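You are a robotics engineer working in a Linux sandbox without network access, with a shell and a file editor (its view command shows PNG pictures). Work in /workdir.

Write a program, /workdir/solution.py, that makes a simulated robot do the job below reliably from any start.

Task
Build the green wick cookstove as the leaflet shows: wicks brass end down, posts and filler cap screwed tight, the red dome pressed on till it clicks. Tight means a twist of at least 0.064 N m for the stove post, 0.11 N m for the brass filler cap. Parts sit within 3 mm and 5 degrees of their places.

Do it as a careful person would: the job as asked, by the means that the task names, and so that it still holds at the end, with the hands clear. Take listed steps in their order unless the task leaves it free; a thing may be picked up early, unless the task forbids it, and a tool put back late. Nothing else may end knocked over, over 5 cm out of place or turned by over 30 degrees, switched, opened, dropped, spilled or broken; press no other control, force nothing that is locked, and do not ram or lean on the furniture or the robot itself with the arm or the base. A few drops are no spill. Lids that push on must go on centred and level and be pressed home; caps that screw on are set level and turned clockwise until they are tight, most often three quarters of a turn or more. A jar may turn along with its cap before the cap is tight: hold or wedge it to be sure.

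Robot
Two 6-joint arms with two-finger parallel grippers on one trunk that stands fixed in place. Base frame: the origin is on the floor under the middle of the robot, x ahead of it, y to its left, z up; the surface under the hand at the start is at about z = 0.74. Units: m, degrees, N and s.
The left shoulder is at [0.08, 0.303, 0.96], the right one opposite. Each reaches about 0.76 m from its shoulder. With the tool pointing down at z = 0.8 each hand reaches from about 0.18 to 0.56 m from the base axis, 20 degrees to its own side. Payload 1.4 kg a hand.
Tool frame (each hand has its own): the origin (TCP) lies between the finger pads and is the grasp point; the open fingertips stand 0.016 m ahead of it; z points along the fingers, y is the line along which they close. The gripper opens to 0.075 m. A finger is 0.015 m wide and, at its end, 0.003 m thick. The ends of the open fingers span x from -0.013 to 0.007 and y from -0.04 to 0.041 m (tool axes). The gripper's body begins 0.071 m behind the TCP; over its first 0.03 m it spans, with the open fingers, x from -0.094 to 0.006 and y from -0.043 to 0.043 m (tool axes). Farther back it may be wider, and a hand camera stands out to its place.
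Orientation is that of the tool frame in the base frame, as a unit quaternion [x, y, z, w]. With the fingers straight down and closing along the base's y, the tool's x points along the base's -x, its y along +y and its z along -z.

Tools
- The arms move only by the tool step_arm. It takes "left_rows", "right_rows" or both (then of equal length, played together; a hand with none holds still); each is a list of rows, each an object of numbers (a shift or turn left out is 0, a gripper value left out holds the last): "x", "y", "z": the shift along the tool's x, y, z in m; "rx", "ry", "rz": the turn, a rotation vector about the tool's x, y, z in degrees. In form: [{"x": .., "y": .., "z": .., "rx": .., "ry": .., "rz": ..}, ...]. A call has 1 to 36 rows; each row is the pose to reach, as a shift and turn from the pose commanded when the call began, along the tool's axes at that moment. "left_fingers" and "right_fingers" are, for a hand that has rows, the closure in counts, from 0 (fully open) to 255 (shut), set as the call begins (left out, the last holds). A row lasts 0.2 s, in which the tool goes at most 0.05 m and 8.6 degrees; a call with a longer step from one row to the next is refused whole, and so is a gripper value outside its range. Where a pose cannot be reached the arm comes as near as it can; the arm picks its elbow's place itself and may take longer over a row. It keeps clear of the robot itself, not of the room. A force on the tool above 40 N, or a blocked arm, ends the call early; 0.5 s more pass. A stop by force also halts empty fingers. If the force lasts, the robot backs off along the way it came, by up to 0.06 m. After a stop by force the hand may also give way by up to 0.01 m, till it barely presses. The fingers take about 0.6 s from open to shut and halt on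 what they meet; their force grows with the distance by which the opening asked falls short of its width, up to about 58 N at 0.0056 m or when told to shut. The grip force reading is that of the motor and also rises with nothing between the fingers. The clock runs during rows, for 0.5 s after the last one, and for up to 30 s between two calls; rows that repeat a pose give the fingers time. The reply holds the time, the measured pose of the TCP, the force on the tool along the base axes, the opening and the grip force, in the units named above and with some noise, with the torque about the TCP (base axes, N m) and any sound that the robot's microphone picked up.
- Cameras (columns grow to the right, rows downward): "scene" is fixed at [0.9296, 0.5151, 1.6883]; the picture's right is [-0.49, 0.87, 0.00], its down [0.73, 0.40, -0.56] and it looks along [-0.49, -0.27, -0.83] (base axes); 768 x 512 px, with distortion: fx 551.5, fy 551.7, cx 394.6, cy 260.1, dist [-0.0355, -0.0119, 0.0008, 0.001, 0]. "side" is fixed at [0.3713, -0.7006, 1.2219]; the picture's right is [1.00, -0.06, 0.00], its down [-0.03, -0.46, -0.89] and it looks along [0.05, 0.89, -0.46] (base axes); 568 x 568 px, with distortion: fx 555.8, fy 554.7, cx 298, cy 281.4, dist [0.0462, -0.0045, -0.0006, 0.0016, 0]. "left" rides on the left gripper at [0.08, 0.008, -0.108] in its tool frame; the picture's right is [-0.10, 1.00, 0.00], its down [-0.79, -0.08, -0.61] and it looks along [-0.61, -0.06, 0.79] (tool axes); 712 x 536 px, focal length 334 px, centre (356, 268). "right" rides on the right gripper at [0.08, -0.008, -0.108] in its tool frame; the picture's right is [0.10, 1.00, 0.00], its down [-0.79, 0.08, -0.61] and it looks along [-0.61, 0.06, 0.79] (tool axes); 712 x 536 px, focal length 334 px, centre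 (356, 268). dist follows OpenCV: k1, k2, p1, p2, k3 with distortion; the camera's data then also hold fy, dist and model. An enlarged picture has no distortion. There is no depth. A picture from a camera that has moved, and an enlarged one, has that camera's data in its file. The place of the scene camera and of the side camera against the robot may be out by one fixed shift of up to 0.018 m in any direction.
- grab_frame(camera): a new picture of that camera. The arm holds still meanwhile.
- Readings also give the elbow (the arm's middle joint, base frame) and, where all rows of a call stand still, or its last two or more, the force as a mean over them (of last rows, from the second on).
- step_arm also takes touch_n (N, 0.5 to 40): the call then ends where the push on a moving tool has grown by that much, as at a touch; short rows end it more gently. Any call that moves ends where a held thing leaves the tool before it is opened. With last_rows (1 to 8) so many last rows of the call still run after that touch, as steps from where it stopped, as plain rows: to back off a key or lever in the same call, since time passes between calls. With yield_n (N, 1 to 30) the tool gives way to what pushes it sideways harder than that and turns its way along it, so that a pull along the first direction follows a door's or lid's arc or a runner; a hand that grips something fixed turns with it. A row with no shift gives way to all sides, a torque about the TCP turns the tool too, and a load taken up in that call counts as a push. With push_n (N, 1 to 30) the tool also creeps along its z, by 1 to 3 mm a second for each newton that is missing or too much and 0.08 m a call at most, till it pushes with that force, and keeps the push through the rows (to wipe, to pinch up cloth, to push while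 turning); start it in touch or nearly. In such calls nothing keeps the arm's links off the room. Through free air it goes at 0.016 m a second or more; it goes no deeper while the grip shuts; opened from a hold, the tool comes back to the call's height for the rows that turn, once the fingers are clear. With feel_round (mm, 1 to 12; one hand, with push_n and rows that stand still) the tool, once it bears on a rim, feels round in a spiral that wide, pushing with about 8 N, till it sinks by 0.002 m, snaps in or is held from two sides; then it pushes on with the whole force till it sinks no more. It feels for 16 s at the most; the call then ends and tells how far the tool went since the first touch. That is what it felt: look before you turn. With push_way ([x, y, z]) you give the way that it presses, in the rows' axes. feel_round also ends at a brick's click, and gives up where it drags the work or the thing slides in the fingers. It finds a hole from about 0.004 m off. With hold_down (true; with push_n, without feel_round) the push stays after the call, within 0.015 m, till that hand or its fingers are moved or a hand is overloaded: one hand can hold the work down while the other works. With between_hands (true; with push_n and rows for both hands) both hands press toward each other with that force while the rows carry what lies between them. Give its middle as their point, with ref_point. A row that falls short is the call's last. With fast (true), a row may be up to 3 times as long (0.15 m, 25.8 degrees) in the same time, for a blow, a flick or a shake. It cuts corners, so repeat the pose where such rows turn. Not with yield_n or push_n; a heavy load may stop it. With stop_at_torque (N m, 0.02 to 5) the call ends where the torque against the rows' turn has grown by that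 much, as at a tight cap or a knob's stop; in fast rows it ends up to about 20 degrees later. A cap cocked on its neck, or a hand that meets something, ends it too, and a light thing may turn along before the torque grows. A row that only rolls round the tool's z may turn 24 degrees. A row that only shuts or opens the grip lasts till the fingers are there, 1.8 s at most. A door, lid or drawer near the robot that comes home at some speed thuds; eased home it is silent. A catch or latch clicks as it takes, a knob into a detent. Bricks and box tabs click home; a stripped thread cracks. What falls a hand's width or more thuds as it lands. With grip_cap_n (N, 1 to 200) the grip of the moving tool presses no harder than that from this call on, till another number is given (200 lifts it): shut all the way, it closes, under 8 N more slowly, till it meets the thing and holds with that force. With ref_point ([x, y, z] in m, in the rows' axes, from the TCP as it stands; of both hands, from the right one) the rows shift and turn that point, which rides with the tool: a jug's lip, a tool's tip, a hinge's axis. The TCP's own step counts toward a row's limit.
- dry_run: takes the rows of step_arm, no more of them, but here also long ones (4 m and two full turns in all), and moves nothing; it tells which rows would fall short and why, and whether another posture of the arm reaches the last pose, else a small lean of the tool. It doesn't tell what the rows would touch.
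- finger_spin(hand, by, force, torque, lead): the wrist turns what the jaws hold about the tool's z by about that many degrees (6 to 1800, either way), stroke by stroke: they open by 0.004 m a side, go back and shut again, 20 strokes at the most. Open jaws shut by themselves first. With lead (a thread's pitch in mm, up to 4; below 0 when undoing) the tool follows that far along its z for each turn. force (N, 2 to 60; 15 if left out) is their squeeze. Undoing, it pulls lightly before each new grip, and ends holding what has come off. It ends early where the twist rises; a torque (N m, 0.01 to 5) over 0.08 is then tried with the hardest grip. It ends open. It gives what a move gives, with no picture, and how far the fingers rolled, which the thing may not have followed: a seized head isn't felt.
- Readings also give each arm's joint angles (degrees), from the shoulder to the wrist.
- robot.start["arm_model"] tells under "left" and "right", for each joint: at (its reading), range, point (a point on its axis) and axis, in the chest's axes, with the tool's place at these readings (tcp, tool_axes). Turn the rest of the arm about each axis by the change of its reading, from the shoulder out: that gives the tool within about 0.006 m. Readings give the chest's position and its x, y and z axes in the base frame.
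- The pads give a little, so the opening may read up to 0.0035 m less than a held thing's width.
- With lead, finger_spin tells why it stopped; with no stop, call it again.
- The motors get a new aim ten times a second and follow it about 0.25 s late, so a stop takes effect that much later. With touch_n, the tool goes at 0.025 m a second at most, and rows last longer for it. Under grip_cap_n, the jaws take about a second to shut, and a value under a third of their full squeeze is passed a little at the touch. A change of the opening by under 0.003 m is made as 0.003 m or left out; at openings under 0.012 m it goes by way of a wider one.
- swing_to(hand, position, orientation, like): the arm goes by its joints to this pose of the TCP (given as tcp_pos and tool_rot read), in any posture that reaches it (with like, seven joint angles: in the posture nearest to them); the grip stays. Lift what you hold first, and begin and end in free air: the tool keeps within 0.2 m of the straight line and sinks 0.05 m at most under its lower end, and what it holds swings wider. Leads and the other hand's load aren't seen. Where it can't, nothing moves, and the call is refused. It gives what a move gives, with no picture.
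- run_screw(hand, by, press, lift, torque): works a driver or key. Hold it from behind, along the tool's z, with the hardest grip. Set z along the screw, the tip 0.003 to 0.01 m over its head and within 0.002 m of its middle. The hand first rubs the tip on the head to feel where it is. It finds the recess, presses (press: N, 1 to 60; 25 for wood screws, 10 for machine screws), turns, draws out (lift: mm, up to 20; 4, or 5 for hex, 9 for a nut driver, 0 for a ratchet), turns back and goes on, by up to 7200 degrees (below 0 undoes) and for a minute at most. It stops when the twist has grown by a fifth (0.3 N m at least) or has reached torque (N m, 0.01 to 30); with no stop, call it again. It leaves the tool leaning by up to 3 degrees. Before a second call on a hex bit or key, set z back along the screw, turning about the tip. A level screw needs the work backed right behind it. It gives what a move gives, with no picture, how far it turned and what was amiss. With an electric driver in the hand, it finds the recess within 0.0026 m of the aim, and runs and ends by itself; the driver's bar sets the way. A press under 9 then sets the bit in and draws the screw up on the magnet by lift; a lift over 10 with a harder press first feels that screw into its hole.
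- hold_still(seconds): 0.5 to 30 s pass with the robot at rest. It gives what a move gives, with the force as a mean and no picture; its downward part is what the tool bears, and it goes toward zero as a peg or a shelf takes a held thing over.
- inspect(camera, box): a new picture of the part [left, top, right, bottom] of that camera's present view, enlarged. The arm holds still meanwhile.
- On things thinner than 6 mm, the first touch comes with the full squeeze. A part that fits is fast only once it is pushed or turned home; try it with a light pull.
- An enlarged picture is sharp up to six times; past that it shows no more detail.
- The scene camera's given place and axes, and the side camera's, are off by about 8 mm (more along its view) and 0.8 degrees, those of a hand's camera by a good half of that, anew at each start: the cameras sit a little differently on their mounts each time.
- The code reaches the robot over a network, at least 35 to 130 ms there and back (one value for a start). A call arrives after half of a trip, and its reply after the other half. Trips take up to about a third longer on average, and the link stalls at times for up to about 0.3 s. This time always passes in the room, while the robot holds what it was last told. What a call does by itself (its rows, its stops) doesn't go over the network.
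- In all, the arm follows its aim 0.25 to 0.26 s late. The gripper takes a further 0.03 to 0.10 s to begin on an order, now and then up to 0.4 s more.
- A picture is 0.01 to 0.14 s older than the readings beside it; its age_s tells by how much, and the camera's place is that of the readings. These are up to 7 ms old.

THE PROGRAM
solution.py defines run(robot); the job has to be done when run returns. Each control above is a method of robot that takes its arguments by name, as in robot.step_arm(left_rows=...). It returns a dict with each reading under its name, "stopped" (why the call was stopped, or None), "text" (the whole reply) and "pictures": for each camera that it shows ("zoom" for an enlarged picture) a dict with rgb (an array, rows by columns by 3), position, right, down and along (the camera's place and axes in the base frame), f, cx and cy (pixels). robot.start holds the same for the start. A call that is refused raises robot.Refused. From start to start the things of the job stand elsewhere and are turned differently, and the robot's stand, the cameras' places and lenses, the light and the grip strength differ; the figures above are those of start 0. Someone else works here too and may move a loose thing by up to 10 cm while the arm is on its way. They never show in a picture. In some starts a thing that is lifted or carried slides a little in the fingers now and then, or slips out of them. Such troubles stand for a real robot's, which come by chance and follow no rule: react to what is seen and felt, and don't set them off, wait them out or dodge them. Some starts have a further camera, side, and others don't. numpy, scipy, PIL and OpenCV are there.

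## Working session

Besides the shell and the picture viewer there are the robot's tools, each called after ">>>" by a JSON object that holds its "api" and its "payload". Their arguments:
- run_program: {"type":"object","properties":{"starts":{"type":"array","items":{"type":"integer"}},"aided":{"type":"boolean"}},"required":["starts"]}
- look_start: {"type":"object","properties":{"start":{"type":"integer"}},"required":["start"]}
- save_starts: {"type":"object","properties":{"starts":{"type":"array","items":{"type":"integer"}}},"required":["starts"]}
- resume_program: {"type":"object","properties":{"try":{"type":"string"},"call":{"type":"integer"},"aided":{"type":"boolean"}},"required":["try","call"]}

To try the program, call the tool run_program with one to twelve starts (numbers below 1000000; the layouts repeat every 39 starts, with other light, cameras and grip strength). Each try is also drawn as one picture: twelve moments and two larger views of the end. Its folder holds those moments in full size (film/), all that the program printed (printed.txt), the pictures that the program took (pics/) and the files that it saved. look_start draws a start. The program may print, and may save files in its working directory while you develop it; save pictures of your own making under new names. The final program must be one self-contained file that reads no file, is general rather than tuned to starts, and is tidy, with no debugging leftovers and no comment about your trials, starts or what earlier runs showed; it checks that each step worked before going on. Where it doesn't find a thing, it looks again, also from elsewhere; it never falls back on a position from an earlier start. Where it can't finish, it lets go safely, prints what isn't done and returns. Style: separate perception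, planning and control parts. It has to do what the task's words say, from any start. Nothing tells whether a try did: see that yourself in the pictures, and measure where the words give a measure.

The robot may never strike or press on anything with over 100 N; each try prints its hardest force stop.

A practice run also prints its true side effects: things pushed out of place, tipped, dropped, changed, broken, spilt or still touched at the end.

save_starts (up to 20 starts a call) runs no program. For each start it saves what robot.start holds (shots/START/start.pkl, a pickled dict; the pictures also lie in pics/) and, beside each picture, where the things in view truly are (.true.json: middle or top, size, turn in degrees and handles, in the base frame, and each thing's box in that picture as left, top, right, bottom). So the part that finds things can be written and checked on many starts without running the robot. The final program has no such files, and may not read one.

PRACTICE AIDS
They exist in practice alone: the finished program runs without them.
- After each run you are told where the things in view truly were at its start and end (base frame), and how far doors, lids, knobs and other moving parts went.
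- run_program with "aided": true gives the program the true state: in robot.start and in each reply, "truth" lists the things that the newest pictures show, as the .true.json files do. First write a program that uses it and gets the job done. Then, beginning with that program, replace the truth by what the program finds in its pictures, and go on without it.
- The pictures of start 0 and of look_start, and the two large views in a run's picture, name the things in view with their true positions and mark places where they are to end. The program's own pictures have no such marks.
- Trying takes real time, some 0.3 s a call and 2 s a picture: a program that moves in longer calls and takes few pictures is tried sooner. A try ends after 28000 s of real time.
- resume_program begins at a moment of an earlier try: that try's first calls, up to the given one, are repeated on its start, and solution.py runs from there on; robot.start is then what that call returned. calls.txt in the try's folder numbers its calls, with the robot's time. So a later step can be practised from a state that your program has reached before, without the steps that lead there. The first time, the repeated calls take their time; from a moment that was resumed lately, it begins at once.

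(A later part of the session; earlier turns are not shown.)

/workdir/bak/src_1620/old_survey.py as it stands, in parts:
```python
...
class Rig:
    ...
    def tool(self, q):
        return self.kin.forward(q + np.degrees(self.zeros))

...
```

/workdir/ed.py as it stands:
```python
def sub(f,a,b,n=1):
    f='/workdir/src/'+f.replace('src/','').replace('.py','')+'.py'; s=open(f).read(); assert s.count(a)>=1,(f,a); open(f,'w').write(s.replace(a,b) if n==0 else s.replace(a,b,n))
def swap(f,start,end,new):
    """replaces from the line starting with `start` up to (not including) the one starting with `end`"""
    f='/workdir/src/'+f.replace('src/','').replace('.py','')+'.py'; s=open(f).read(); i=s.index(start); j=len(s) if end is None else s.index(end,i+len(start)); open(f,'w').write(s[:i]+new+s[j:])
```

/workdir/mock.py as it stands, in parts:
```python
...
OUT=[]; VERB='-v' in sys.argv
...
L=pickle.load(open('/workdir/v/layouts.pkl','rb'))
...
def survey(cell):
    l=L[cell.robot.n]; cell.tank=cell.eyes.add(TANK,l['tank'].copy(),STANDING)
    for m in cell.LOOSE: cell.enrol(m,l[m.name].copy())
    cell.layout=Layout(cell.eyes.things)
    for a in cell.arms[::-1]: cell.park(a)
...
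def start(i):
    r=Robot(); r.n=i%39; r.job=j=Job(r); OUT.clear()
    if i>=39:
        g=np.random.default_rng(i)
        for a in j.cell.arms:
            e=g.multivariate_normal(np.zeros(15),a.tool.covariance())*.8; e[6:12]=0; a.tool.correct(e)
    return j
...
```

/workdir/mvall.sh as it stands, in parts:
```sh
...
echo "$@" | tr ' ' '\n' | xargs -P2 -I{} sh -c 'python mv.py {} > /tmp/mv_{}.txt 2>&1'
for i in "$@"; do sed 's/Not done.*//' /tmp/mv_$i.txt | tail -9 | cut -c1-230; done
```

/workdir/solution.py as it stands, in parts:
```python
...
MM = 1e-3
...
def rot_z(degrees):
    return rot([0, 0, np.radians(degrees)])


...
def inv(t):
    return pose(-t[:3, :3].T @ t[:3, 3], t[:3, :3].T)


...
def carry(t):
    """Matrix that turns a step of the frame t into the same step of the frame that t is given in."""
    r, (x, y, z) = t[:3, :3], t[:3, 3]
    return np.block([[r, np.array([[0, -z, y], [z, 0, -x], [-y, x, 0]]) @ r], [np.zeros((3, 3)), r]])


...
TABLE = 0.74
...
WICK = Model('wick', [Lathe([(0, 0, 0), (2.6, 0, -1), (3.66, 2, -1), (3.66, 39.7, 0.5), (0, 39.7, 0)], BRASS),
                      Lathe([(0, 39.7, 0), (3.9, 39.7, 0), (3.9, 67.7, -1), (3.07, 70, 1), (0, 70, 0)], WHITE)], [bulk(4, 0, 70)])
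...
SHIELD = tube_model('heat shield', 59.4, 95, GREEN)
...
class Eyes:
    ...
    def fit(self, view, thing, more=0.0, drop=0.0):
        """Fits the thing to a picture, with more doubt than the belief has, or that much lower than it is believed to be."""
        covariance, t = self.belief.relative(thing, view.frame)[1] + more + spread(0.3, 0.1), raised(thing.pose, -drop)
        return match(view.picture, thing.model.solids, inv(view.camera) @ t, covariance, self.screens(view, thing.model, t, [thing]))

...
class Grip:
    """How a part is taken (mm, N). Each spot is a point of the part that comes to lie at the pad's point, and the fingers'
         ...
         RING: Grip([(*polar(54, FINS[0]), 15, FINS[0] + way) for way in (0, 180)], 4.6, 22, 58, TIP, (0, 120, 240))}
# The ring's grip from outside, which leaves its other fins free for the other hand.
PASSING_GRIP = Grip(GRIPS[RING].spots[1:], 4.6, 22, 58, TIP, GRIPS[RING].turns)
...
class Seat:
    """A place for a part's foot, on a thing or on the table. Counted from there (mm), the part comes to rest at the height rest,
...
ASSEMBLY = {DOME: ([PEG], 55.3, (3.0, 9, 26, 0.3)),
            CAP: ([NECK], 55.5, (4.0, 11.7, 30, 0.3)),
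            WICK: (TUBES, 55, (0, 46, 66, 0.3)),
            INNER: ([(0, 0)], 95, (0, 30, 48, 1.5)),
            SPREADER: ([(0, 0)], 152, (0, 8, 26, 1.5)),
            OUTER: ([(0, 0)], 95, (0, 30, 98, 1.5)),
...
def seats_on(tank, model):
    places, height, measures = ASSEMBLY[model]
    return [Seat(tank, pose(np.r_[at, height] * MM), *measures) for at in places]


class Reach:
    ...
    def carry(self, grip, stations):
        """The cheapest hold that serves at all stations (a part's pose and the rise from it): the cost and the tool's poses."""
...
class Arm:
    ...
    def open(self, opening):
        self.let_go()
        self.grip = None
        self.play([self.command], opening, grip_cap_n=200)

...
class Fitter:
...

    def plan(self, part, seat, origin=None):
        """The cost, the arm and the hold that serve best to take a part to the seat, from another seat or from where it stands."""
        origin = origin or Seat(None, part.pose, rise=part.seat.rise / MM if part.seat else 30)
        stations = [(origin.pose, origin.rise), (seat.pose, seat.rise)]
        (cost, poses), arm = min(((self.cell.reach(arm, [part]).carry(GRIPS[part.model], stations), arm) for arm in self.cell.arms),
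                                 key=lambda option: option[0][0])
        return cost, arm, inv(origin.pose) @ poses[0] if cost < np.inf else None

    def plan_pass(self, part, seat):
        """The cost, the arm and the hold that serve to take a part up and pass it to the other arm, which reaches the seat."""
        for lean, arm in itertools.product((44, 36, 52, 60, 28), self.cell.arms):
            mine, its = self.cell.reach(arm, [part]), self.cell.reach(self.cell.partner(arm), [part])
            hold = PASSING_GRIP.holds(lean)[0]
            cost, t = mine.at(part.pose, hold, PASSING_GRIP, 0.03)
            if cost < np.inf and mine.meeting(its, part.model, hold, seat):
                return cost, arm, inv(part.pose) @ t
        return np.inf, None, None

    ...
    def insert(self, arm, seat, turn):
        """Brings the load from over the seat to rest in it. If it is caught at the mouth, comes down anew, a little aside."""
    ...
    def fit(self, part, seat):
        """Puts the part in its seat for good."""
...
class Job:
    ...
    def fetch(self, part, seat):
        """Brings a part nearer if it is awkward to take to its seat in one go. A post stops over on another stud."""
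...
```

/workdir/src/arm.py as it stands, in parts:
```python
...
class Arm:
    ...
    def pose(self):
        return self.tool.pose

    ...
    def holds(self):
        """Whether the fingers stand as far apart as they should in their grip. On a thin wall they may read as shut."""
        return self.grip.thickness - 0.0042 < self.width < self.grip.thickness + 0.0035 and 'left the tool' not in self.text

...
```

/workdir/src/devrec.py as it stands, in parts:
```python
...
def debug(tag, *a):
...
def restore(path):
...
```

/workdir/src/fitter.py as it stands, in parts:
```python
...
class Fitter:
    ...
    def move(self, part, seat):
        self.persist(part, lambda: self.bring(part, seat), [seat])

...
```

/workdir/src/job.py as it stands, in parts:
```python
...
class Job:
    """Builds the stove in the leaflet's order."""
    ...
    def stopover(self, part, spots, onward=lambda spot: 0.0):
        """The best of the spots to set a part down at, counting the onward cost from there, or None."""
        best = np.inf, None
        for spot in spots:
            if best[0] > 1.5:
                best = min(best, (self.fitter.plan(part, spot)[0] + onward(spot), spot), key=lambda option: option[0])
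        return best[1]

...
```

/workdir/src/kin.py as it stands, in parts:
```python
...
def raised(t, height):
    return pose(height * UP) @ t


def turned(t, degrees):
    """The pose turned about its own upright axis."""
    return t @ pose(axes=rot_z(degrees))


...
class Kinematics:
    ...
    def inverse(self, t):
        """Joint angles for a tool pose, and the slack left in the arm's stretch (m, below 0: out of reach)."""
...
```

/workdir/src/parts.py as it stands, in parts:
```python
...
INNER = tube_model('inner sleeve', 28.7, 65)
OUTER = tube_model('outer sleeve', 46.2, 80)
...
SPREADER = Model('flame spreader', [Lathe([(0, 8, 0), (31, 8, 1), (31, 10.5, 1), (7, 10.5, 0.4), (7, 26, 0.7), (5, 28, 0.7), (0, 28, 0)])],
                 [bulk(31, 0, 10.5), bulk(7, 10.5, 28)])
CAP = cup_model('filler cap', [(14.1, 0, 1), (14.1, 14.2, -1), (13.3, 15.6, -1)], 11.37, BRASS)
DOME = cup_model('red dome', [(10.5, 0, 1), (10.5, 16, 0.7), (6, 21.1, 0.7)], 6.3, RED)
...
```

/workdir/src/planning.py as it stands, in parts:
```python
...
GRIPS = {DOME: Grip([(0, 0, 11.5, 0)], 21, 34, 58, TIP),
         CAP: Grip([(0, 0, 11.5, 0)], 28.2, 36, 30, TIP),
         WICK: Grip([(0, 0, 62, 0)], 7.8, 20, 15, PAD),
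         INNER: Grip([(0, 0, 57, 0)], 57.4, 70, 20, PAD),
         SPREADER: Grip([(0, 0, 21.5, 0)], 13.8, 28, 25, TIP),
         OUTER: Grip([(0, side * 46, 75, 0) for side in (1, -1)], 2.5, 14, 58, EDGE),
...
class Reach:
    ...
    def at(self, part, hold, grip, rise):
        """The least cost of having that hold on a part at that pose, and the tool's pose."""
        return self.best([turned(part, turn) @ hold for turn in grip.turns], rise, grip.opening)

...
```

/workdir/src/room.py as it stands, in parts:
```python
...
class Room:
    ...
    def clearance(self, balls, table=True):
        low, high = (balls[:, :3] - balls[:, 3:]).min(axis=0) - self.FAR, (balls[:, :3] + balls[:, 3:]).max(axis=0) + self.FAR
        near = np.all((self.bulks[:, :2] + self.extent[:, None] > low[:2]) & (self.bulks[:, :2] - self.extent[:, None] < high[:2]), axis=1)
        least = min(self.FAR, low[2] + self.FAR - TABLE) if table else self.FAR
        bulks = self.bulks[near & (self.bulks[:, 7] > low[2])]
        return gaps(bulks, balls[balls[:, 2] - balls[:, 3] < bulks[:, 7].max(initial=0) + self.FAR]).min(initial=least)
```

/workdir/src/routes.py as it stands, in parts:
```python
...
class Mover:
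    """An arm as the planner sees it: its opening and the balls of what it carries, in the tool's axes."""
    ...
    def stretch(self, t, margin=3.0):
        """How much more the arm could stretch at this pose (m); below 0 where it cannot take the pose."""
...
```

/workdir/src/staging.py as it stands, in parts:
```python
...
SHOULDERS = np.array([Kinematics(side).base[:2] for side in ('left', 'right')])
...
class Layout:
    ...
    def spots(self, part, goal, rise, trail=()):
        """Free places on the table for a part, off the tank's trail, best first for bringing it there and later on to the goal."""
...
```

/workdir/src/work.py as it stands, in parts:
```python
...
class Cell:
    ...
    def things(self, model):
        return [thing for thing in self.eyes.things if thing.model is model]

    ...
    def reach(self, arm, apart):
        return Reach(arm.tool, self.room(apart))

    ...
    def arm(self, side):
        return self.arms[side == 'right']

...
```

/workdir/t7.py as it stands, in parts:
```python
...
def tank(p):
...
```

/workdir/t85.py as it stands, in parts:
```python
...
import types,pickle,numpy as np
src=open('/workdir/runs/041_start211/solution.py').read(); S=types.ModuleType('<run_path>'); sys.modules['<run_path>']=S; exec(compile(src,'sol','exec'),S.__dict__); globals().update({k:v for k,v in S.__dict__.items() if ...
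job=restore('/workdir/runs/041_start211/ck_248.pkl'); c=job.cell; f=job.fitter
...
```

```bash
cd /workdir; pgrep -f mv.py; for i in $(seq 312 355); do [ -s /tmp/mv_$i.txt ] && grep -v 'HIT\|TROUBLE moved\|cannot be put down' /tmp/mv_$i.txt | sed 's/Not done.*//; s/ twist.*//' | cut -c1-175 | tr '\n' ' ' | sed 's/  */ /g'; echo; done; tail -30 runs/043_start412/calls.txt | tr '\n' ';'
```

```text
MOVED tank (426 69)->(461 117) at part 3 312 (0) done 18 tank 424 59 -84 in 141 tow t23t19 stage dc lean doR16/R24 caL16/L20 wi20 iL16 spL16 oL24 poL28/L20/R16 shL24 riR20 
MOVED wick block (334 228)->(337 176) at part 2 313 (1) done 18 tank 420 -18 -100 in 138 tow t27 stage c lean caL16/L20 doR24 wi24 iL20 spL20 oL28 poR28/R20/R16 shL32 riR16 
MOVED tank (481 52)->(554 6) at part 15 314 (2) done 18 tank 554 6 -62 in 170 tow t27 stage dc lean doR16/R24 caL16/L20 wi24 iL40 spL20 oL28 poL40/R28/R20/R24 shL44 riR28 
MOVED post block (386 -173)->(451 -198) at part 13 315 (3) done 18 tank 446 38 -155 in 99 tow t35 stage dc lean doL16/L24 caL20/L20 wi20 iL16 spL16 oL40 poR40/R40/R20/R16 shL28 riR20 
MOVED tank (435 30)->(498 -16) at part 6 316 (4) done 18 tank 440 2 -149 in 100 tow t23t19 stage s lean spL16/L20 doR24 caR24 wi24 iL20 oL24 poR32/R20/R16 shL28 riR20 
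MOVED pot ring (573 -266)->(532 -178) at part 17 317 (5) done 18 tank 416 71 -103 in 140 tow t23 stage sr lean spR16/R24 doR20 caL20 wi16 iL16 oL20 poR32/R32/R16 shL20 riR12/R12/L28 
MOVED heat shield (610 391)->(539 376) at part 16 318 (6) done 18 tank 444 155 145 in 114 tow t19 stage sdcr lean spL20/L20 doL16/L20 caL16/L12 wi16 iL16 oL28 poL20/L20/L16 shL24/L20 riR28/L24 
MOVED outer sleeve (534 512)->(550 463) at part 12 319 (7) done 18 tank 473 111 -91 in 102 tow t23p43p15 stage sdcpr lean spL24/L24 doR16/R24 caR20/R24 wi20 iL16 oL20/L20 poR20/L28/L40/R20 shL28 riR36/R44 
MOVED tank (498 82)->(561 140) at part 0 320 (8) done 18 tank 502 73 -111 in 75 tow t31t15p27 stage sdcss lean spL16/L24 doL16/L40 caL20/L20 wi28 iL28 oL52/L28 poR44/L40/R20 shL56/L36 riR48 
MOVED wick block (466 236)->(468 288) at part 2 321 (9) done 18 tank 469 32 -148 in 94 tow t27 stage s lean spL16/L20 doR20 caR24 wi24 iL20 oL28 poR44/R24/R16 shL32 riR28 
MOVED tank (427 97)->(484 19) at part 6 322 (10) done 18 tank 420 81 171 in 137 tow t19t23 stage c lean caL20/L24 doR20/R20/R20 wi20 iL16 spL16 oL24 poL40/R24/R16 shL24 riR28 
MOVED post block (321 -266)->(405 -238) at part 13 323 (11) done 18 tank 414 55 -96 in 127 tow t27 stage s lean spR16/R28 doR24/R24 caL20 wi20 iL16 oL20 poR36/R36/R32/R16 shL24 riR40 
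MOVED tank (446 50)->(534 10) at part 11 324 (12) done 18 tank 439 90 -71 in 107 tow t27t27 stage sd lean spR16/R24/R32 doR12/R28 caL24 wi20 iL16 oL28 poL36/R28/R20 shL36 riR28 
MOVED pot ring (690 -206)->(628 -136) at part 13 325 (13) done 18 tank 473 106 -128 in 91 tow t23p23p19 stage scdspr lean spL24/L24 caR16/L20 doR44/R28/R28 wi20 iL16 oL48/L20 poR24/L16/L40/R24 shL40 riR36/L32 
MOVED heat shield (701 434)->(708 363) at part 16 326 (14) done 18 tank 503 106 -166 in 78 tow t27t23t23p31 stage dcss lean doL24/L24/L24 caL16/L24 wi24 iL20 spL20 oL56/L28 poL36/L32/L24 shL48/L48/L32 riR36 
MOVED outer sleeve (562 601)->(502 606) at part 12 327 (15) done 18 tank 417 27 -170 in 139 tow t19 stage dc lean doL16/L20 caR16/R32 wi20 iL16 spL16 oL28/L20 poL28/R20/R16 shL24 riR16 2 x REACH right 0.0023598821479623444 [34.891 50.403 24.725 91.314 -5.426 0.039] 
Stopped because no arm can take the pot ring to its place. MOVED tank (521 55)->(603 94) at part 5 328 (16) done 17 tank 516 17 -151 in 78 tow t27t31t51 stage sdcp lean spL24/L28 doR20/R36 caL20/L24 wi36 iL28 oL44 poR20/L28/R32/R20 shL40 12 x TROUBLE no arm can take the pot ring to its place 1 x TROUBLE ANEW 
MOVED wick block (356 340)->(398 307) at part 2 329 (17) done 18 tank 415 32 -66 in 146 tow t23 stage dc lean doR16/R12 caR16/R20 wi20 iL16 spR20 oL32 poL32/R20/R16 shL24 riR16 
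MOVED tank (445 70)->(505 90) at part 2 330 (18) done 18 tank 438 71 -172 in 106 tow t19t27 stage sdc lean spL16/L16 doR24/R24 caL16/L12 wi28 iL16 oL28 poL36/R20/R20 shL24 riR20 
MOVED post block (370 -234)->(449 -213) at part 13 331 (19) done 18 tank 447 59 -157 in 112 tow t23p23 stage s lean spL16/L16 doR16/R16 caL36 wi20 iL16 oL20 poR44/R44/R20/R20 shL28 riR20 
MOVED tank (417 54)->(487 -9) at part 5 332 (20) done 18 tank 418 45 50 in 133 tow t23t19 stage sdc lean spR16/R20 doR16/L24 caR16/R24 wi28 iL16 oL20 poR36/R20/R16 shL24 riR36 
MOVED pot ring (773 -151)->(760 -77) at part 13 333 (21) done 18 tank 518 138 -107 in 91 tow t23p51p43p23 stage sspsr lean spL24/L24 doR32 caL24 wi24 iL20 oL48/L24 poR28/L16/L40/R28 shL48/L32 riR28/L44 
Stopped because no arm can take the outer sleeve to its place. MOVED 334 (22) done 12 tank 475 108 -145 in 95 tow t35 stage s lean spL16/L16 doR20 caL20 wi20 iL20 12 x TROUBLE no arm can take the outer sleeve to its place 1 x TROUBLE ANEW 
MOVED outer sleeve (724 416)->(638 368) at part 12 335 (23) done 18 tank 424 46 -167 in 102 tow t23 stage sds lean spL16/L16 doR16/R16 caL20 wi20 iL16 oL48/L28/L20 poR40/R16/R16 shL24 riR16 
MOVED tank (446 -31)->(487 56) at part 16 336 (24) done 18 tank 487 56 -101 in 142 tow t27 stage dcr lean doL16/L28 caL16/L20 wi28 iL20 spR20 oL28 poR24/R24/R16 shL36 riR16/L44 
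Stopped because no arm can take the wick to its place. MOVED wick block (449 316)->(538 346) at part 2 337 (25) done 8 tank 465 100 -90 in 87 tow t23 stage sd lean spL16 doR24/R24 caR24 wi40 12 x TROUBLE no arm can take the wick to its place 1 x TROUBLE ANEW 
MOVED tank (431 124)->(488 135) at part 0 338 (26) done 18 tank 433 115 -126 in 112 tow t19t19p23 stage sdc lean spL16/L16 doR16/R24 caL24/L24 wi20 iL16 oL36 poL32/L28/R20 shL36 riL36 
MOVED post block (403 -53)->(377 -120) at part 13 339 (27) done 18 tank 455 143 -110 in 131 tow t19p23 stage cr lean caL20/L20 doR32/R32 wi20 iL16 spL16 oL28 poL24/L32/L24/L16 shL36 riR12/L24 
MOVED tank (430 55)->(484 66) at part 5 340 (28) done 18 tank 420 64 -61 in 137 tow t19t27 stage dc lean doR16/R20 caL16/L20 wi20 iL16 spL16 oL28 poL36/R24/R20 shL24 riR24 
MOVED pot ring (617 -157)->(543 -147) at part 17 341 (29) done 18 tank 433 57 -109 in 106 tow t19 stage dc lean doL24/R20 caR16/R24 wi20 iL16 spL16 oL28 poR36/L28/R16 shL28 riR40/R40 
MOVED heat shield (483 311)->(532 278) at part 16 342 (30) done 18 tank 416 64 -93 in 157 tow t27 stage s lean spL20/L20 doR20 caL24 wi20 iL16 oL20 poL36/L28/R16 shL24/L24 riR40 
MOVED outer sleeve (742 589)->(702 554) at part 12 343 (31) done 18 tank 524 159 -1 in 87 tow t31t27p43p31 HANDOVER stage sdspp lean spL16/L20 doR36/L24 caR32 wi24 iL36 oL68/L52/L24 poR32/L20/R32/L36/R32 shL36 riR44 
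MOVED tank (415 39)->(488 98) at part 13 344 (32) done 18 tank 416 39 -8 in 133 tow t23t35 stage dc lean doR16/R16 caL16/L24 wi20 iL16 spL16 oL36 poL32/R16/R20 shL24 riR16 
MOVED wick block (372 287)->(369 237) at part 2 345 (33) done 18 tank 416 5 -108 in 148 tow t19 stage lean doR20 caL20 wi20 iL16 spL16 oL24 poR24/R24/R16 shL28 riR24 
Stopped because no arm can take the outer sleeve to its place. MOVED tank (482 229)->(561 234) at part 10 346 (34) done 12 tank 491 243 -143 in 114 tow t19t27 stage s lean spL24/L24 doR40 caL32 wi20 iL24 12 x TROUBLE no arm can take the outer sleeve to its place 1 x TROUBLE ANEW 
MOVED post block (426 -246)->(502 -278) at part 13 347 (35) done 18 tank 480 31 -147 in 93 tow t27p19 stage s lean spL20/L20 doR20 caL24 wi24 iL20 oL36 poR44/R44/R28/R20 shL32 riR24 
MOVED tank (415 12)->(511 23) at part 2 348 (36) done 18 tank 417 11 -137 in 143 tow t19t19 stage s lean spL16/L16 doR8 caL20 wi32 iL16 oL20 poR28/R20/R16 shL24 riR16 
MOVED pot ring (542 -200)->(491 -164) at part 17 349 (37) done 18 tank 442 61 -60 in 163 tow t27 stage c lean caL16/L24 doL20 wi20 iL16 spL16 oL24 poL20/L16/R16 shL28 riR20/R20 
MOVED heat shield (566 326)->(602 287) at part 16 350 (38) done 18 tank 438 90 -88 in 103 tow t23p19 stage sdcs lean spL20/L20 doR20/R24 caR16/L20 wi20 iL16 oL56/L20 poR40/R32/R16 shL20/L24 riR44 
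MOVED outer sleeve (496 637)->(498 583) at part 12 351 (0) done 18 tank 426 69 -65 in 142 tow t23 stage dc lean doR16/R24 caL16/L20 wi20 iL16 spL16 oL24/L20 poL32/L20/R16 shL24 riR20 
MOVED tank (420 -18)->(473 -15) at part 10 352 (1) done 18 tank 418 -3 -127 in 136 tow t27t31 stage cs lean caL16/L20 doR24 wi20 iL20 spL16/L16 oL28 poR24/R20/R16 shL28 riR16 
MOVED wick block (438 318)->(491 268) at part 2 353 (2) done 18 tank 481 52 -80 in 97 tow t27 stage dc lean doR16/R24 caL16/L20 wi24 iL44 spL20 oL28 poL40/R28/R20 shL40 riR28 
MOVED tank (446 38)->(534 63) at part 8 354 (3) done 18 tank 445 37 -138 in 98 tow t35t23 stage dc lean doL16/L24 caL20/L20 wi20 iL16 spL16 oL40 poR36/R24/R16 shL28 riR20 
MOVED post block (412 -272)->(492 -223) at part 13 355 (4) done 18 tank 435 30 -129 in 95 tow t23 stage s lean spL16/L16 doR24 caR24 wi20 iL16 oL20 poR32/R32/R24/R16 shL24 riR20 
527 705.5 s step_arm;528 706.5 s step_arm;529 707.4 s step_arm;530 708.2 s step_arm;531 709.2 s step_arm;532 710.5 s step_arm;533 710.6 s inspect;534 710.7 s inspect;535 723.7 s step_arm;536 725.3 s step_arm;537 726.6 s step_arm;538 727.9 s step_arm;539 729.2 s step_arm;540 730.5 s step_arm;541 734.0 s step_arm;542 737.6 s step_arm;543 748.4 s step_arm;544 750.1 s step_arm;545 752.2 s step_arm;546 753.8 s step_arm;547 755.2 s step_arm;548 756.0 s step_arm;549 757.3 s step_arm;550 758.2 s step_arm;551 759.5 s step_arm;552 760.3 s step_arm;553 761.6 s step_arm;554 762.5 s step_arm;555 763.9 s step_arm;556 765.4 s step_arm;
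```

View /workdir/runs/043_start412/film.png

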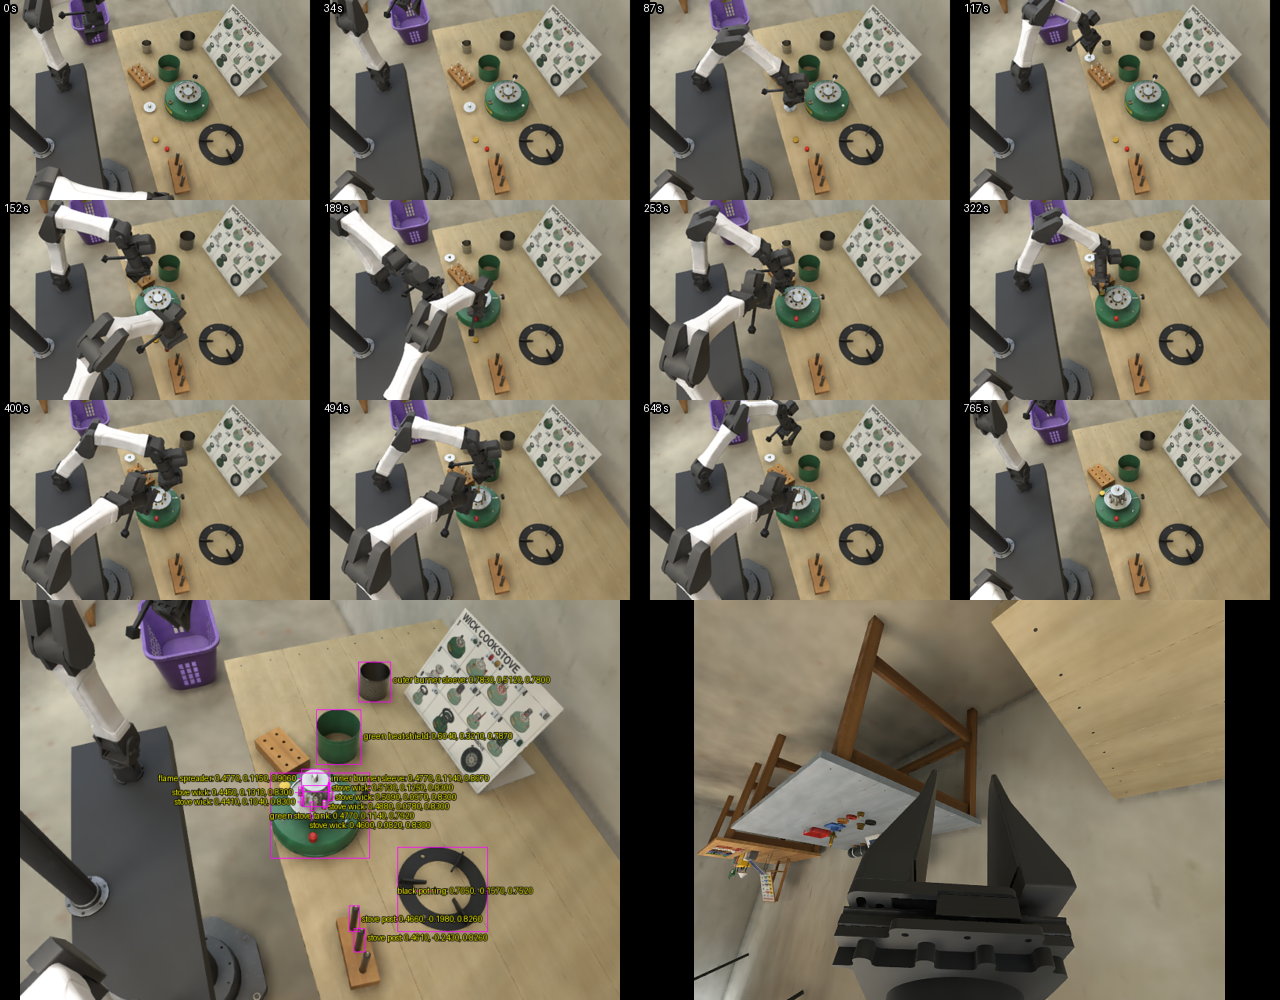

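```bash
cd /workdir && cat > t86.py <<'E'
import sys
args=sys.argv[1:]; sys.argv=sys.argv[:1]
from mock import *
for l in range(39):
    s=[]
    for name in ('outer sleeve','heat shield','inner sleeve','pot ring','wick block','post block'):
        p=L[l][name][:2,3]; s.append('%s %.0f'%(name[:4],1e3*np.linalg.norm(p-SHOULDERS,axis=1).min()))
    print(l,*s)
for i in (334,346,412,373):
    j=start(i); c=j.cell; c.survey()
    for o in c.eyes.things:
        if o.model in (INNER,SPREADER,DOME,CAP): o.local=raised(o.local,-1)
    part=c.things(OUTER)[0]; arm=c.arms[0]; R=c.reach(arm,[part]); g=GRIPS[OUTER]; m=Mover(arm.tool,g.opening)
    print(i,i%39,part.pose[:2,3],'shift',arm.tool.shift*1e3,arm.tool.lasting)
    for lean in range(56,92,4):
        best=max(((m.stretch(t),m.kin.inverse(t)[1],turn,k,m.stretch(raised(t,.03)),m.clearance(R.room,t)) for k,h in enumerate(g.holds(lean)) for turn in range(0,360,5) for t in [turned(part.pose,turn)@h]),key=lambda o:(o[0],o[1]))
        t=turned(part.pose,best[2])@g.holds(lean)[best[3]]
        print('  ',lean,np.array(best)*[1e3,1e3,1,1,1e3,1e3],m.kin.inverse(t)[0].round(0),min(R.at(part.pose,h,g,.03)[0] for h in g.holds(lean)))
E
python t86.py
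```

```text
0 oute 551 heat 538 inne 451 pot  585 wick 295 post 302
1 oute 576 heat 531 inne 400 pot  535 wick 283 post 295
2 oute 565 heat 638 inne 640 pot  612 wick 379 post 386
3 oute 637 heat 525 inne 434 pot  538 wick 382 post 350
4 oute 525 heat 519 inne 389 pot  584 wick 347 post 353
5 oute 489 heat 485 inne 379 pot  514 wick 281 post 265
6 oute 574 heat 557 inne 456 pot  535 wick 349 post 402
7 oute 519 heat 573 inne 409 pot  654 wick 412 post 409
8 oute 676 heat 693 inne 563 pot  621 wick 447 post 441
9 oute 561 heat 564 inne 394 pot  602 wick 411 post 388
10 oute 569 heat 496 inne 452 pot  623 wick 316 post 291
11 oute 502 heat 536 inne 327 pot  498 wick 333 post 263
12 oute 587 heat 622 inne 412 pot  613 wick 398 post 362
13 oute 666 heat 641 inne 502 pot  637 wick 457 post 376
14 oute 685 heat 655 inne 502 pot  644 wick 482 post 450
15 oute 585 heat 514 inne 460 pot  535 wick 278 post 302
16 oute 647 heat 626 inne 502 pot  646 wick 459 post 434
17 oute 595 heat 469 inne 432 pot  495 wick 299 post 299
18 oute 564 heat 494 inne 411 pot  530 wick 331 post 368
19 oute 448 heat 589 inne 457 pot  602 wick 366 post 317
20 oute 460 heat 530 inne 355 pot  571 wick 354 post 270
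21 oute 667 heat 672 inne 484 pot  728 wick 477 post 431
22 oute 753 heat 544 inne 531 pot  661 wick 387 post 405
23 oute 674 heat 532 inne 390 pot  551 wick 357 post 327
24 oute 506 heat 608 inne 369 pot  527 wick 346 post 332
25 oute 635 heat 510 inne 517 pot  625 wick 389 post 379
26 oute 625 heat 607 inne 434 pot  622 wick 428 post 385
27 oute 585 heat 623 inne 490 pot  646 wick 423 post 423
28 oute 575 heat 472 inne 410 pot  580 wick 308 post 315
29 oute 565 heat 562 inne 405 pot  575 wick 372 post 333
30 oute 531 heat 423 inne 418 pot  547 wick 269 post 293
31 oute 741 heat 627 inne 617 pot  693 wick 469 post 461
32 oute 620 heat 517 inne 401 pot  556 wick 332 post 290
33 oute 534 heat 531 inne 345 pot  628 wick 313 post 294
34 oute 734 heat 581 inne 537 pot  729 wick 426 post 414
35 oute 615 heat 598 inne 449 pot  619 wick 389 post 370
36 oute 508 heat 532 inne 288 pot  476 wick 323 post 274
37 oute 556 heat 566 inne 351 pot  492 wick 352 post 325
38 oute 703 heat 507 inne 410 pot  606 wick 364 post 421
334 22 [0.783 0.512] shift [-5.989  3.912 -5.063] [-0.634 -0.579 -0.459 -1.128 -1.135 -1.761]
   56 [-1000.      -33.891   180.        0.    -1000.       50.   ] [17. 86. 14. 25. 15. 10.] inf
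   60 [-1000.      -21.56    180.        0.    -1000.       40.888] [17. 88. 14. 20. 16.  9.] inf
   64 [-1000.      -10.351   145.        1.    -1000.       30.276] [ 16.  89.  14.  14. -14.  -7.] inf
   68 [-1000.       -0.404   145.        1.    -1000.       19.764] [ 16.  91.  14.   8. -15.  -6.] inf
   72 [  0.927   8.101 145.      1.      0.833   9.405] [ 16.  82.  34.  -8. -15.  -5.] inf
   76 [  8.147  15.037 145.      1.      8.98   -0.751] [ 16.  81.  41. -18. -16.  -4.] inf
   80 [ 13.711  20.295 145.      1.     15.527 -10.655] [ 16.  80.  46. -26. -16.  -3.] inf
   84 [ 17.529  23.786 145.      1.     20.369 -20.259] [ 17.  81.  49. -34. -17.  -2.] inf
   88 [ 19.534  25.447 145.      1.     23.426 -29.516] [ 17.  83.  50. -40. -17.  -1.] inf
346 34 [0.765 0.503] shift [-15.326 -13.394  -1.917] [ 0.398 -0.365 -0.772 -2.556  3.447 -3.021]
   56 [-1000.      -14.143   300.        1.    -1000.        5.985] [ 16.  86.  14.  25. -15. -11.] inf
   60 [-1000.       -1.805   300.        1.    -1000.        6.135] [ 16.  88.  14.  20. -16. -10.] inf
   64 [-20.281   9.153 305.      1.    -21.73   17.831] [ 15.  79.  35.   3. -12.  -6.] inf
   68 [-10.221  19.153 305.      1.    -10.881  12.298] [ 15.  75.  45.  -8. -12.  -5.] inf
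   72 [ -1.589  27.689 305.      1.     -1.388   6.93 ] [ 15.  74.  51. -17. -13.  -4.] inf
   76 [  5.491  34.633 305.      1.      6.616  -0.751] [ 15.  74.  56. -25. -13.  -3.] inf
   80 [ 10.91   39.875 305.      1.     13.013 -10.655] [ 16.  74.  59. -33. -13.  -2.] inf
   84 [ 14.58   43.326 305.      1.     17.702 -20.259] [ 16.  75.  61. -40. -14.  -1.] inf
   88 [ 16.44   44.925 305.      1.     20.606 -29.516] [ 16.  77.  62. -47. -14.  -0.] inf
412 22 [0.783 0.512] shift [ 5.272  2.43  -6.732] [-0.147 -0.669 -0.63   1.856  0.133  0.513]
   56 [-1000.      -33.891   180.        0.    -1000.       50.   ] [17. 86. 14. 25. 15. 10.] inf
   60 [-1000.      -21.56    180.        0.    -1000.       40.888] [17. 88. 14. 20. 16.  9.] inf
   64 [-1000.      -10.351   145.        1.    -1000.       30.276] [ 16.  89.  14.  14. -14.  -7.] inf
   68 [-1000.       -0.404   145.        1.    -1000.       19.764] [ 16.  91.  14.   8. -15.  -6.] inf
   72 [  8.101   8.101 145.      1.      8.481   9.405] [ 16.  82.  34.  -8. -15.  -5.] 0.8178329173303849
   76 [ 15.037  15.037 145.      1.     16.366  -0.751] [ 16.  81.  41. -18. -16.  -4.] inf
   80 [ 20.295  20.295 145.      1.     22.626 -10.655] [ 16.  80.  46. -26. -16.  -3.] inf
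   84 [ 23.786  23.786 145.      1.     27.159 -20.259] [ 17.  81.  49. -34. -17.  -2.] inf
   88 [ 25.447  25.447 145.      1.     29.888 -29.516] [ 17.  83.  50. -40. -17.  -1.] inf
373 22 [0.783 0.512] shift [-7.17   1.176 -3.335] [-0.984 -0.361 -0.314 -1.48   0.477 -1.9  ]
   56 [-1000.      -33.891   180.        0.    -1000.       50.   ] [17. 86. 14. 25. 15. 10.] inf
   60 [-1000.      -21.56    180.        0.    -1000.       40.888] [17. 88. 14. 20. 16.  9.] inf
   64 [-1000.      -10.351   145.        1.    -1000.       30.276] [ 16.  89.  14.  14. -14.  -7.] inf
   68 [-1000.       -0.404   145.        1.    -1000.       19.764] [ 16.  91.  14.   8. -15.  -6.] inf
   72 [ -2.181   8.101 145.      1.     -2.117   9.405] [ 16.  82.  34.  -8. -15.  -5.] inf
   76 [  4.951  15.037 145.      1.      5.939  -0.751] [ 16.  81.  41. -18. -16.  -4.] inf
   80 [ 10.425  20.295 145.      1.     12.392 -10.655] [ 16.  80.  46. -26. -16.  -3.] inf
   84 [ 14.153  23.786 145.      1.     17.139 -20.259] [ 17.  81.  49. -34. -17.  -2.] inf
   88 [ 16.071  25.447 145.      1.     20.102 -29.516] [ 17.  83.  50. -40. -17.  -1.] inf
```

```bash
cd /workdir && cat > e203.py <<'E'
from ed import *
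sub('planning','''# The ring's grip from outside''','''# Grips by the very tips of the fingers, which reach a little farther. They only serve to bring a part nearer.
FAR_GRIPS = {model: Grip(GRIPS[model].spots, 2.5, 14, 58, (5, 0, 16)) for model in (OUTER, SHIELD)}
# The ring's grip from outside''')
swap('fitter','    def plan(self, part, seat, origin=None):','    def plan_pass(','''    def plan(self, part, seat, origin=None):
        """The cost, the arm and the hold that serve best to take a part to the seat, from another seat or from where it stands."""
        origin = origin or Seat(None, part.pose, rise=part.seat.rise / MM if part.seat else 30)
        stations = [(origin.pose, origin.rise), (seat.pose, seat.rise)]
        grips = [(GRIPS[part.model], 0.0)] + ([(FAR_GRIPS[part.model], 3.0)] if part.model in FAR_GRIPS and seat.parent is None else [])
        options = [(cost + risk, arm, poses) for grip, risk in grips for arm in self.cell.arms
                   for cost, poses in [self.cell.reach(arm, [part]).carry(grip, stations)]]
        cost, arm, poses = min(options, key=lambda option: option[0])
        return cost, arm, inv(origin.pose) @ poses[0] if cost < np.inf else None

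''')
E
python e203.py && python build.py && cat > t87.py <<'E'
# shifts seen in real runs
import os,sys,glob; os.chdir('/tmp'); sys.path.insert(0,'/workdir')
import types,pickle,numpy as np
for run in sorted(glob.glob('/workdir/runs/04[012]*')+glob.glob('/workdir/runs/03[457]*')):
    cks=sorted(glob.glob(run+'/ck_*.pkl'),key=lambda f:int(f.split('_')[-1][:-4]))
    if not cks: continue
    src=open(run+'/solution.py').read(); S=types.ModuleType('<run_path>'); sys.modules['<run_path>']=S; exec(compile(src,'sol','exec'),S.__dict__)
    try:
        job=S.restore(cks[-1]); print(run[-13:],*[(a.tool.shift*1e3).round(1) for a in job.cell.arms])
    except Exception as e: print(run,repr(e)[:50])
E
python t87.py; cat > t88.py <<'E'
import sys
args=sys.argv[1:]; sys.argv=sys.argv[:1]
from mock import *
for i in map(int,args):
    t0=time.time(); j=start(i); c=j.cell; c.survey(); j.seats={m:seats_on(c.tank,m) for m in ASSEMBLY}
    for o in c.eyes.things:
        if o.model in (INNER,SPREADER,DOME,CAP,WICK): o.local=raised(o.local,-1)
    c.tank.local=pose([.477,.114,TABLE] if i%39!=34 else [.49,.24,TABLE],rot_z(-140))
    part=c.things(OUTER)[0]; seat=j.seats[OUTER][0]
    try: j.fetch(part,seat); j.fitter.fit(part,seat); ok='ok'
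    except Trouble as e: ok=str(e)
    print(i,i%39,(c.arms[0].tool.shift*1e3).round(0),ok,[o[1:] if o[0]!='STAGE' else o[2].round(2) for o in OUT if o[0] in('PLAN','STAGE')],[o[:3] for o in OUT if o[0] in('HIT','REACH','TROUBLE')][:3],round(time.time()-t0),flush=True)
E
export OMP_NUM_THREADS=1 OPENBLAS_NUM_THREADS=1; (python t88.py 334 373 412 451 490 529 568 607 > /tmp/a.txt &  python t88.py 346 385 424 343 382 421 460 350 > /tmp/b.txt; wait); cat /tmp/a.txt /tmp/b.txt | sed 's/np.float64//g' | cut -c1-250
```

```text
2716 solution.py
s/034_start43 [2.5 4.7 1.6] [3.2 4.8 1.2]
s/034_start70 [4.3 1.9 1.4] [-7.6 -0.9  4.6]
/035_start109 [4.5 0.8 3. ] [-6.4 -2.9  6.2]
s/035_start65 [-15.   -0.3   3. ] [-14.4  -0.8   7.8]
/037_start104 [-15.   -1.9   1.7] [-11.9  -2.7   0.9]
/037_start148 [ 7.3  2.6 -0.6] [-7.  -1.2  2.9]
/040_start182 [-15.7  -1.2   2.4] [-13.4  -2.    0.8]
/040_start187 [ 4.2 -1.2  0.4] [-8.3 -1.8  1.3]
/041_start211 [-0.8 -1.6  1.8] [-1.4  2.3  2.6]
/041_start230 [-2.9 -0.6  1. ] [-6.4 -0.7  1. ]
/042_start242 [ 1.8  9.3 -0.5] [11.8  6.4 -1. ]
/042_start255 [-3.1  8.5  0.5] [-3.3  1.9 -1.8]
334 22 [-6.  4. -5.] ok [array([0.5 , 0.48]), ('outer sleeve', 'left', (12.96), 72, 25), ('outer sleeve', 'left', (0.24), 24, 20)] [] 14
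373 22 [-7.  1. -3.] ok [array([0.5 , 0.48]), ('outer sleeve', 'left', (13.52), 72, 35), ('outer sleeve', 'left', (0.23), 24, 20)] [] 14
412 22 [ 5.  2. -7.] ok [array([0.5 , 0.48]), ('outer sleeve', 'left', (10.28), 72, 35), ('outer sleeve', 'left', (0.13), 20, 30)] [] 14
451 22 [-3. -6.  2.] ok [array([0.5 , 0.48]), ('outer sleeve', 'left', (13.11), 72, 35), ('outer sleeve', 'left', (0.13), 20, 20)] [] 14
490 22 [ -2. -11.   3.] ok [array([0.5 , 0.48]), ('outer sleeve', 'left', (13.14), 72, 35), ('outer sleeve', 'left', (0.13), 20, 30)] [] 13
529 22 [-15.   3.   1.] no arm can take the outer sleeve to its place [] [('TROUBLE', Trouble('no arm can take the outer sleeve to its place')), ('TROUBLE', Trouble('no arm can take the outer sleeve to its place')), ('TROUBLE', Trouble('no arm can ta
568 22 [-0. 10. -3.] ok [array([0.5 , 0.48]), ('outer sleeve', 'left', (10.28), 72, 35), ('outer sleeve', 'left', (0.17), 20, 30)] [] 13
607 22 [ 3. -2. -0.] ok [array([0.5 , 0.48]), ('outer sleeve', 'left', (10.28), 72, 35), ('outer sleeve', 'left', (0.13), 20, 30)] [] 13
346 34 [-15. -13.  -2.] ok [array([0.44, 0.63]), ('outer sleeve', 'left', (13.56), 72, 37), ('outer sleeve', 'left', (0.17), 20, 30)] [] 14
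385 34 [-5.  6.  4.] ok [array([0.46, 0.61]), ('outer sleeve', 'left', (9.63), 72, 7), ('outer sleeve', 'left', (0.09), 20, 40)] [] 15
424 34 [16.  2.  2.] ok [array([0.44, 0.63]), ('outer sleeve', 'left', (9.25), 64, 37), ('outer sleeve', 'left', (0.08), 20, 50)] [] 15
343 31 [-1. 12.  2.] ok [array([0.52, 0.54]), ('outer sleeve', 'left', (8.45), 68, 12), ('outer sleeve', 'left', (0.17), 20, 30)] [] 13
382 31 [-0. -1.  4.] ok [array([0.52, 0.54]), ('outer sleeve', 'left', (8.53), 68, 12), ('outer sleeve', 'left', (0.14), 20, 20)] [] 13
421 31 [-9.  9.  6.] ok [array([0.52, 0.54]), ('outer sleeve', 'left', (9.77), 72, 32), ('outer sleeve', 'left', (0.2), 20, 30)] [] 13
460 31 [-9.  5. -0.] ok [array([0.52, 0.54]), ('outer sleeve', 'left', (10.01), 72, 32), ('outer sleeve', 'left', (0.25), 24, 20)] [] 13
350 38 [ 2.  2. -1.] ok [array([0.56, 0.47]), ('outer sleeve', 'left', (5.04), 56, 25), ('outer sleeve', 'left', (0.16), 20, 30)] [] 12
```

```bash
cd /workdir && cat > src/exp28.py <<'E'
BUDGET = 130


def test(robot):
    job = Job(robot); c = job.cell; c.survey(); f = job.fitter
    job.seats = {m: seats_on(c.tank, m) for m in ASSEMBLY}
    debug('checkpoint', 'surveyed', job)
    part, arm = c.things(OUTER)[0], c.arms[0]
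    dev('SHIFT', [a.tool.shift * 1e3 for a in c.arms], part.pose[:3, 3] * 1e3)
    m = Mover(arm.tool, 0.014)
    for g in (GRIPS[OUTER], FAR_GRIPS[OUTER]):
        dev('STRETCH', [(lean, round(1e3 * max(m.stretch(turned(part.pose, turn) @ h) for h in g.holds(lean) for turn in range(0, 360, 10)), 1)) for lean in (64, 68, 72, 76)])
    GRIPS[OUTER].spots = [(0, s * 46, 500, 0) for s in (1, -1)]
    goal = pose([0.477, 0.114, 0.835])
    spot = job.stopover(part, c.layout.spots(part, goal, 0.098))
    dev('SPOT', spot and spot.pose[:2, 3])
    f.move(part, spot)
    dev([(t['name'], t['centre'], t['tilt']) for t in robot.truth if 'outer' in t['name']])
E
python build.py devrec exp0 exp28
```

```text
2891 solution.py
```

>>> {"api": "run_program", "payload": {"starts": [412,346], "aided": true}}

```text
start 412: the program ran to its end; ended at 108 s after 63 calls; force stops 0; side effects: none; picture: runs/044_start412/film.png
truly, at the start (base frame, m): green stove tank middle [0.63, 0.106, 0.792], turned -84.0 degrees; stove wick middle [0.408, 0.378, 0.783], turned -70.0 degrees; stove wick middle [0.42, 0.345, 0.783], turned -70.0 degrees; stove wick middle [0.432, 0.311, 0.783], turned -70.0 degrees; stove wick middle [0.445, 0.277, 0.783], turned -70.0 degrees; stove wick middle [0.445, 0.392, 0.783], turned -70.0 degrees; stove wick middle [0.458, 0.358, 0.783], turned -70.0 degrees; stove wick middle [0.47, 0.324, 0.783], turned -70.0 degrees; stove wick middle [0.482, 0.29, 0.783], turned -70.0 degrees; inner burner sleeve middle [0.534, 0.539, 0.772], turned -158.0 degrees; outer burner sleeve middle [0.783, 0.512, 0.78], turned -145.0 degrees; green heat shield middle [0.604, 0.321, 0.787], turned -79.0 degrees; flame spreader middle [0.438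, 0.132, 0.754], turned -153.0 degrees; black pot ring middle [0.705, -0.157, 0.752], turned 7.0 degrees; stove post middle [0.466, -0.198, 0.826], turned -96.0 degrees; stove post middle [0.461, -0.243, 0.826], turned -96.0 degrees
truly, at the end (base frame, m): green stove tank middle [0.63, 0.106, 0.792], turned -84.0 degrees; stove wick middle [0.408, 0.378, 0.783], turned -70.0 degrees; stove wick middle [0.42, 0.345, 0.783], turned -70.0 degrees; stove wick middle [0.432, 0.311, 0.783], turned -70.0 degrees; stove wick middle [0.445, 0.277, 0.783], turned -70.0 degrees; stove wick middle [0.445, 0.392, 0.783], turned -70.0 degrees; stove wick middle [0.458, 0.358, 0.783], turned -70.0 degrees; stove wick middle [0.47, 0.324, 0.783], turned -70.0 degrees; stove wick middle [0.482, 0.29, 0.783], turned -70.0 degrees; inner burner sleeve middle [0.534, 0.539, 0.772], turned -158.0 degrees; outer burner sleeve middle [0.737, 0.465, 0.78], turned -161.0 degrees; green heat shield middle [0.604, 0.321, 0.787], turned -79.0 degrees; flame spreader middle [0.438, 0.132, 0.754], turned -153.0 degrees; black pot ring middle [0.705, -0.157, 0.752], turned 7.0 degrees; stove post middle [0.466, -0.198, 0.826], turned -96.0 degrees; stove post middle [0.461, -0.243, 0.826], turned -96.0 degrees
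solution.py:1600: RuntimeWarning: invalid value encountered in sqrt
  reach = kin.SHOULDER + out + np.sqrt(span ** 2 - (TABLE + height - down - kin.base[2]) ** 2)

start 346: the program ran to its end; ended at 132 s after 78 calls; force stops 0; side effects: none; picture: runs/044_start346/film.png
truly, at the start (base frame, m): green stove tank middle [0.587, 0.207, 0.792], turned -91.0 degrees; stove wick middle [0.457, 0.511, 0.783], turned -110.0 degrees; stove wick middle [0.444, 0.477, 0.783], turned -110.0 degrees; stove wick middle [0.432, 0.443, 0.783], turned -110.0 degrees; stove wick middle [0.42, 0.41, 0.783], turned -110.0 degrees; stove wick middle [0.494, 0.497, 0.783], turned -110.0 degrees; stove wick middle [0.482, 0.463, 0.783], turned -110.0 degrees; stove wick middle [0.47, 0.43, 0.783], turned -110.0 degrees; stove wick middle [0.457, 0.396, 0.783], turned -110.0 degrees; inner burner sleeve middle [0.447, 0.672, 0.772], turned -5.0 degrees; outer burner sleeve middle [0.765, 0.503, 0.78], turned 57.0 degrees; green heat shield middle [0.622, 0.447, 0.787], turned -93.0 degrees; flame spreader middle [0.411, 0.274, 0.754], turned -155.0 degrees; black pot ring middle [0.749, -0.063, 0.752], turned 83.0 degrees; stove post middle [0.413, -0.035, 0.826], turned -93.0 degrees; stove post middle [0.411, -0.08, 0.826], turned -93.0 degrees
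truly, at the end (base frame, m): green stove tank middle [0.587, 0.207, 0.792], turned -91.0 degrees; stove wick middle [0.457, 0.511, 0.783], turned -110.0 degrees; stove wick middle [0.444, 0.477, 0.783], turned -110.0 degrees; stove wick middle [0.432, 0.443, 0.783], turned -110.0 degrees; stove wick middle [0.42, 0.41, 0.783], turned -110.0 degrees; stove wick middle [0.494, 0.497, 0.783], turned -110.0 degrees; stove wick middle [0.482, 0.463, 0.783], turned -110.0 degrees; stove wick middle [0.47, 0.43, 0.783], turned -110.0 degrees; stove wick middle [0.457, 0.396, 0.783], turned -110.0 degrees; inner burner sleeve middle [0.447, 0.672, 0.772], turned -5.0 degrees; outer burner sleeve middle [0.567, 0.573, 0.78], turned 34.0 degrees; green heat shield middle [0.622, 0.447, 0.787], turned -93.0 degrees; flame spreader middle [0.411, 0.274, 0.754], turned -155.0 degrees; black pot ring middle [0.749, -0.063, 0.752], turned 83.0 degrees; stove post middle [0.413, -0.035, 0.826], turned -93.0 degrees; stove post middle [0.411, -0.08, 0.826], turned -93.0 degrees
solution.py:1600: RuntimeWarning: invalid value encountered in sqrt
  reach = kin.SHOULDER + out + np.sqrt(span ** 2 - (TABLE + height - down - kin.base[2]) ** 2)
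```

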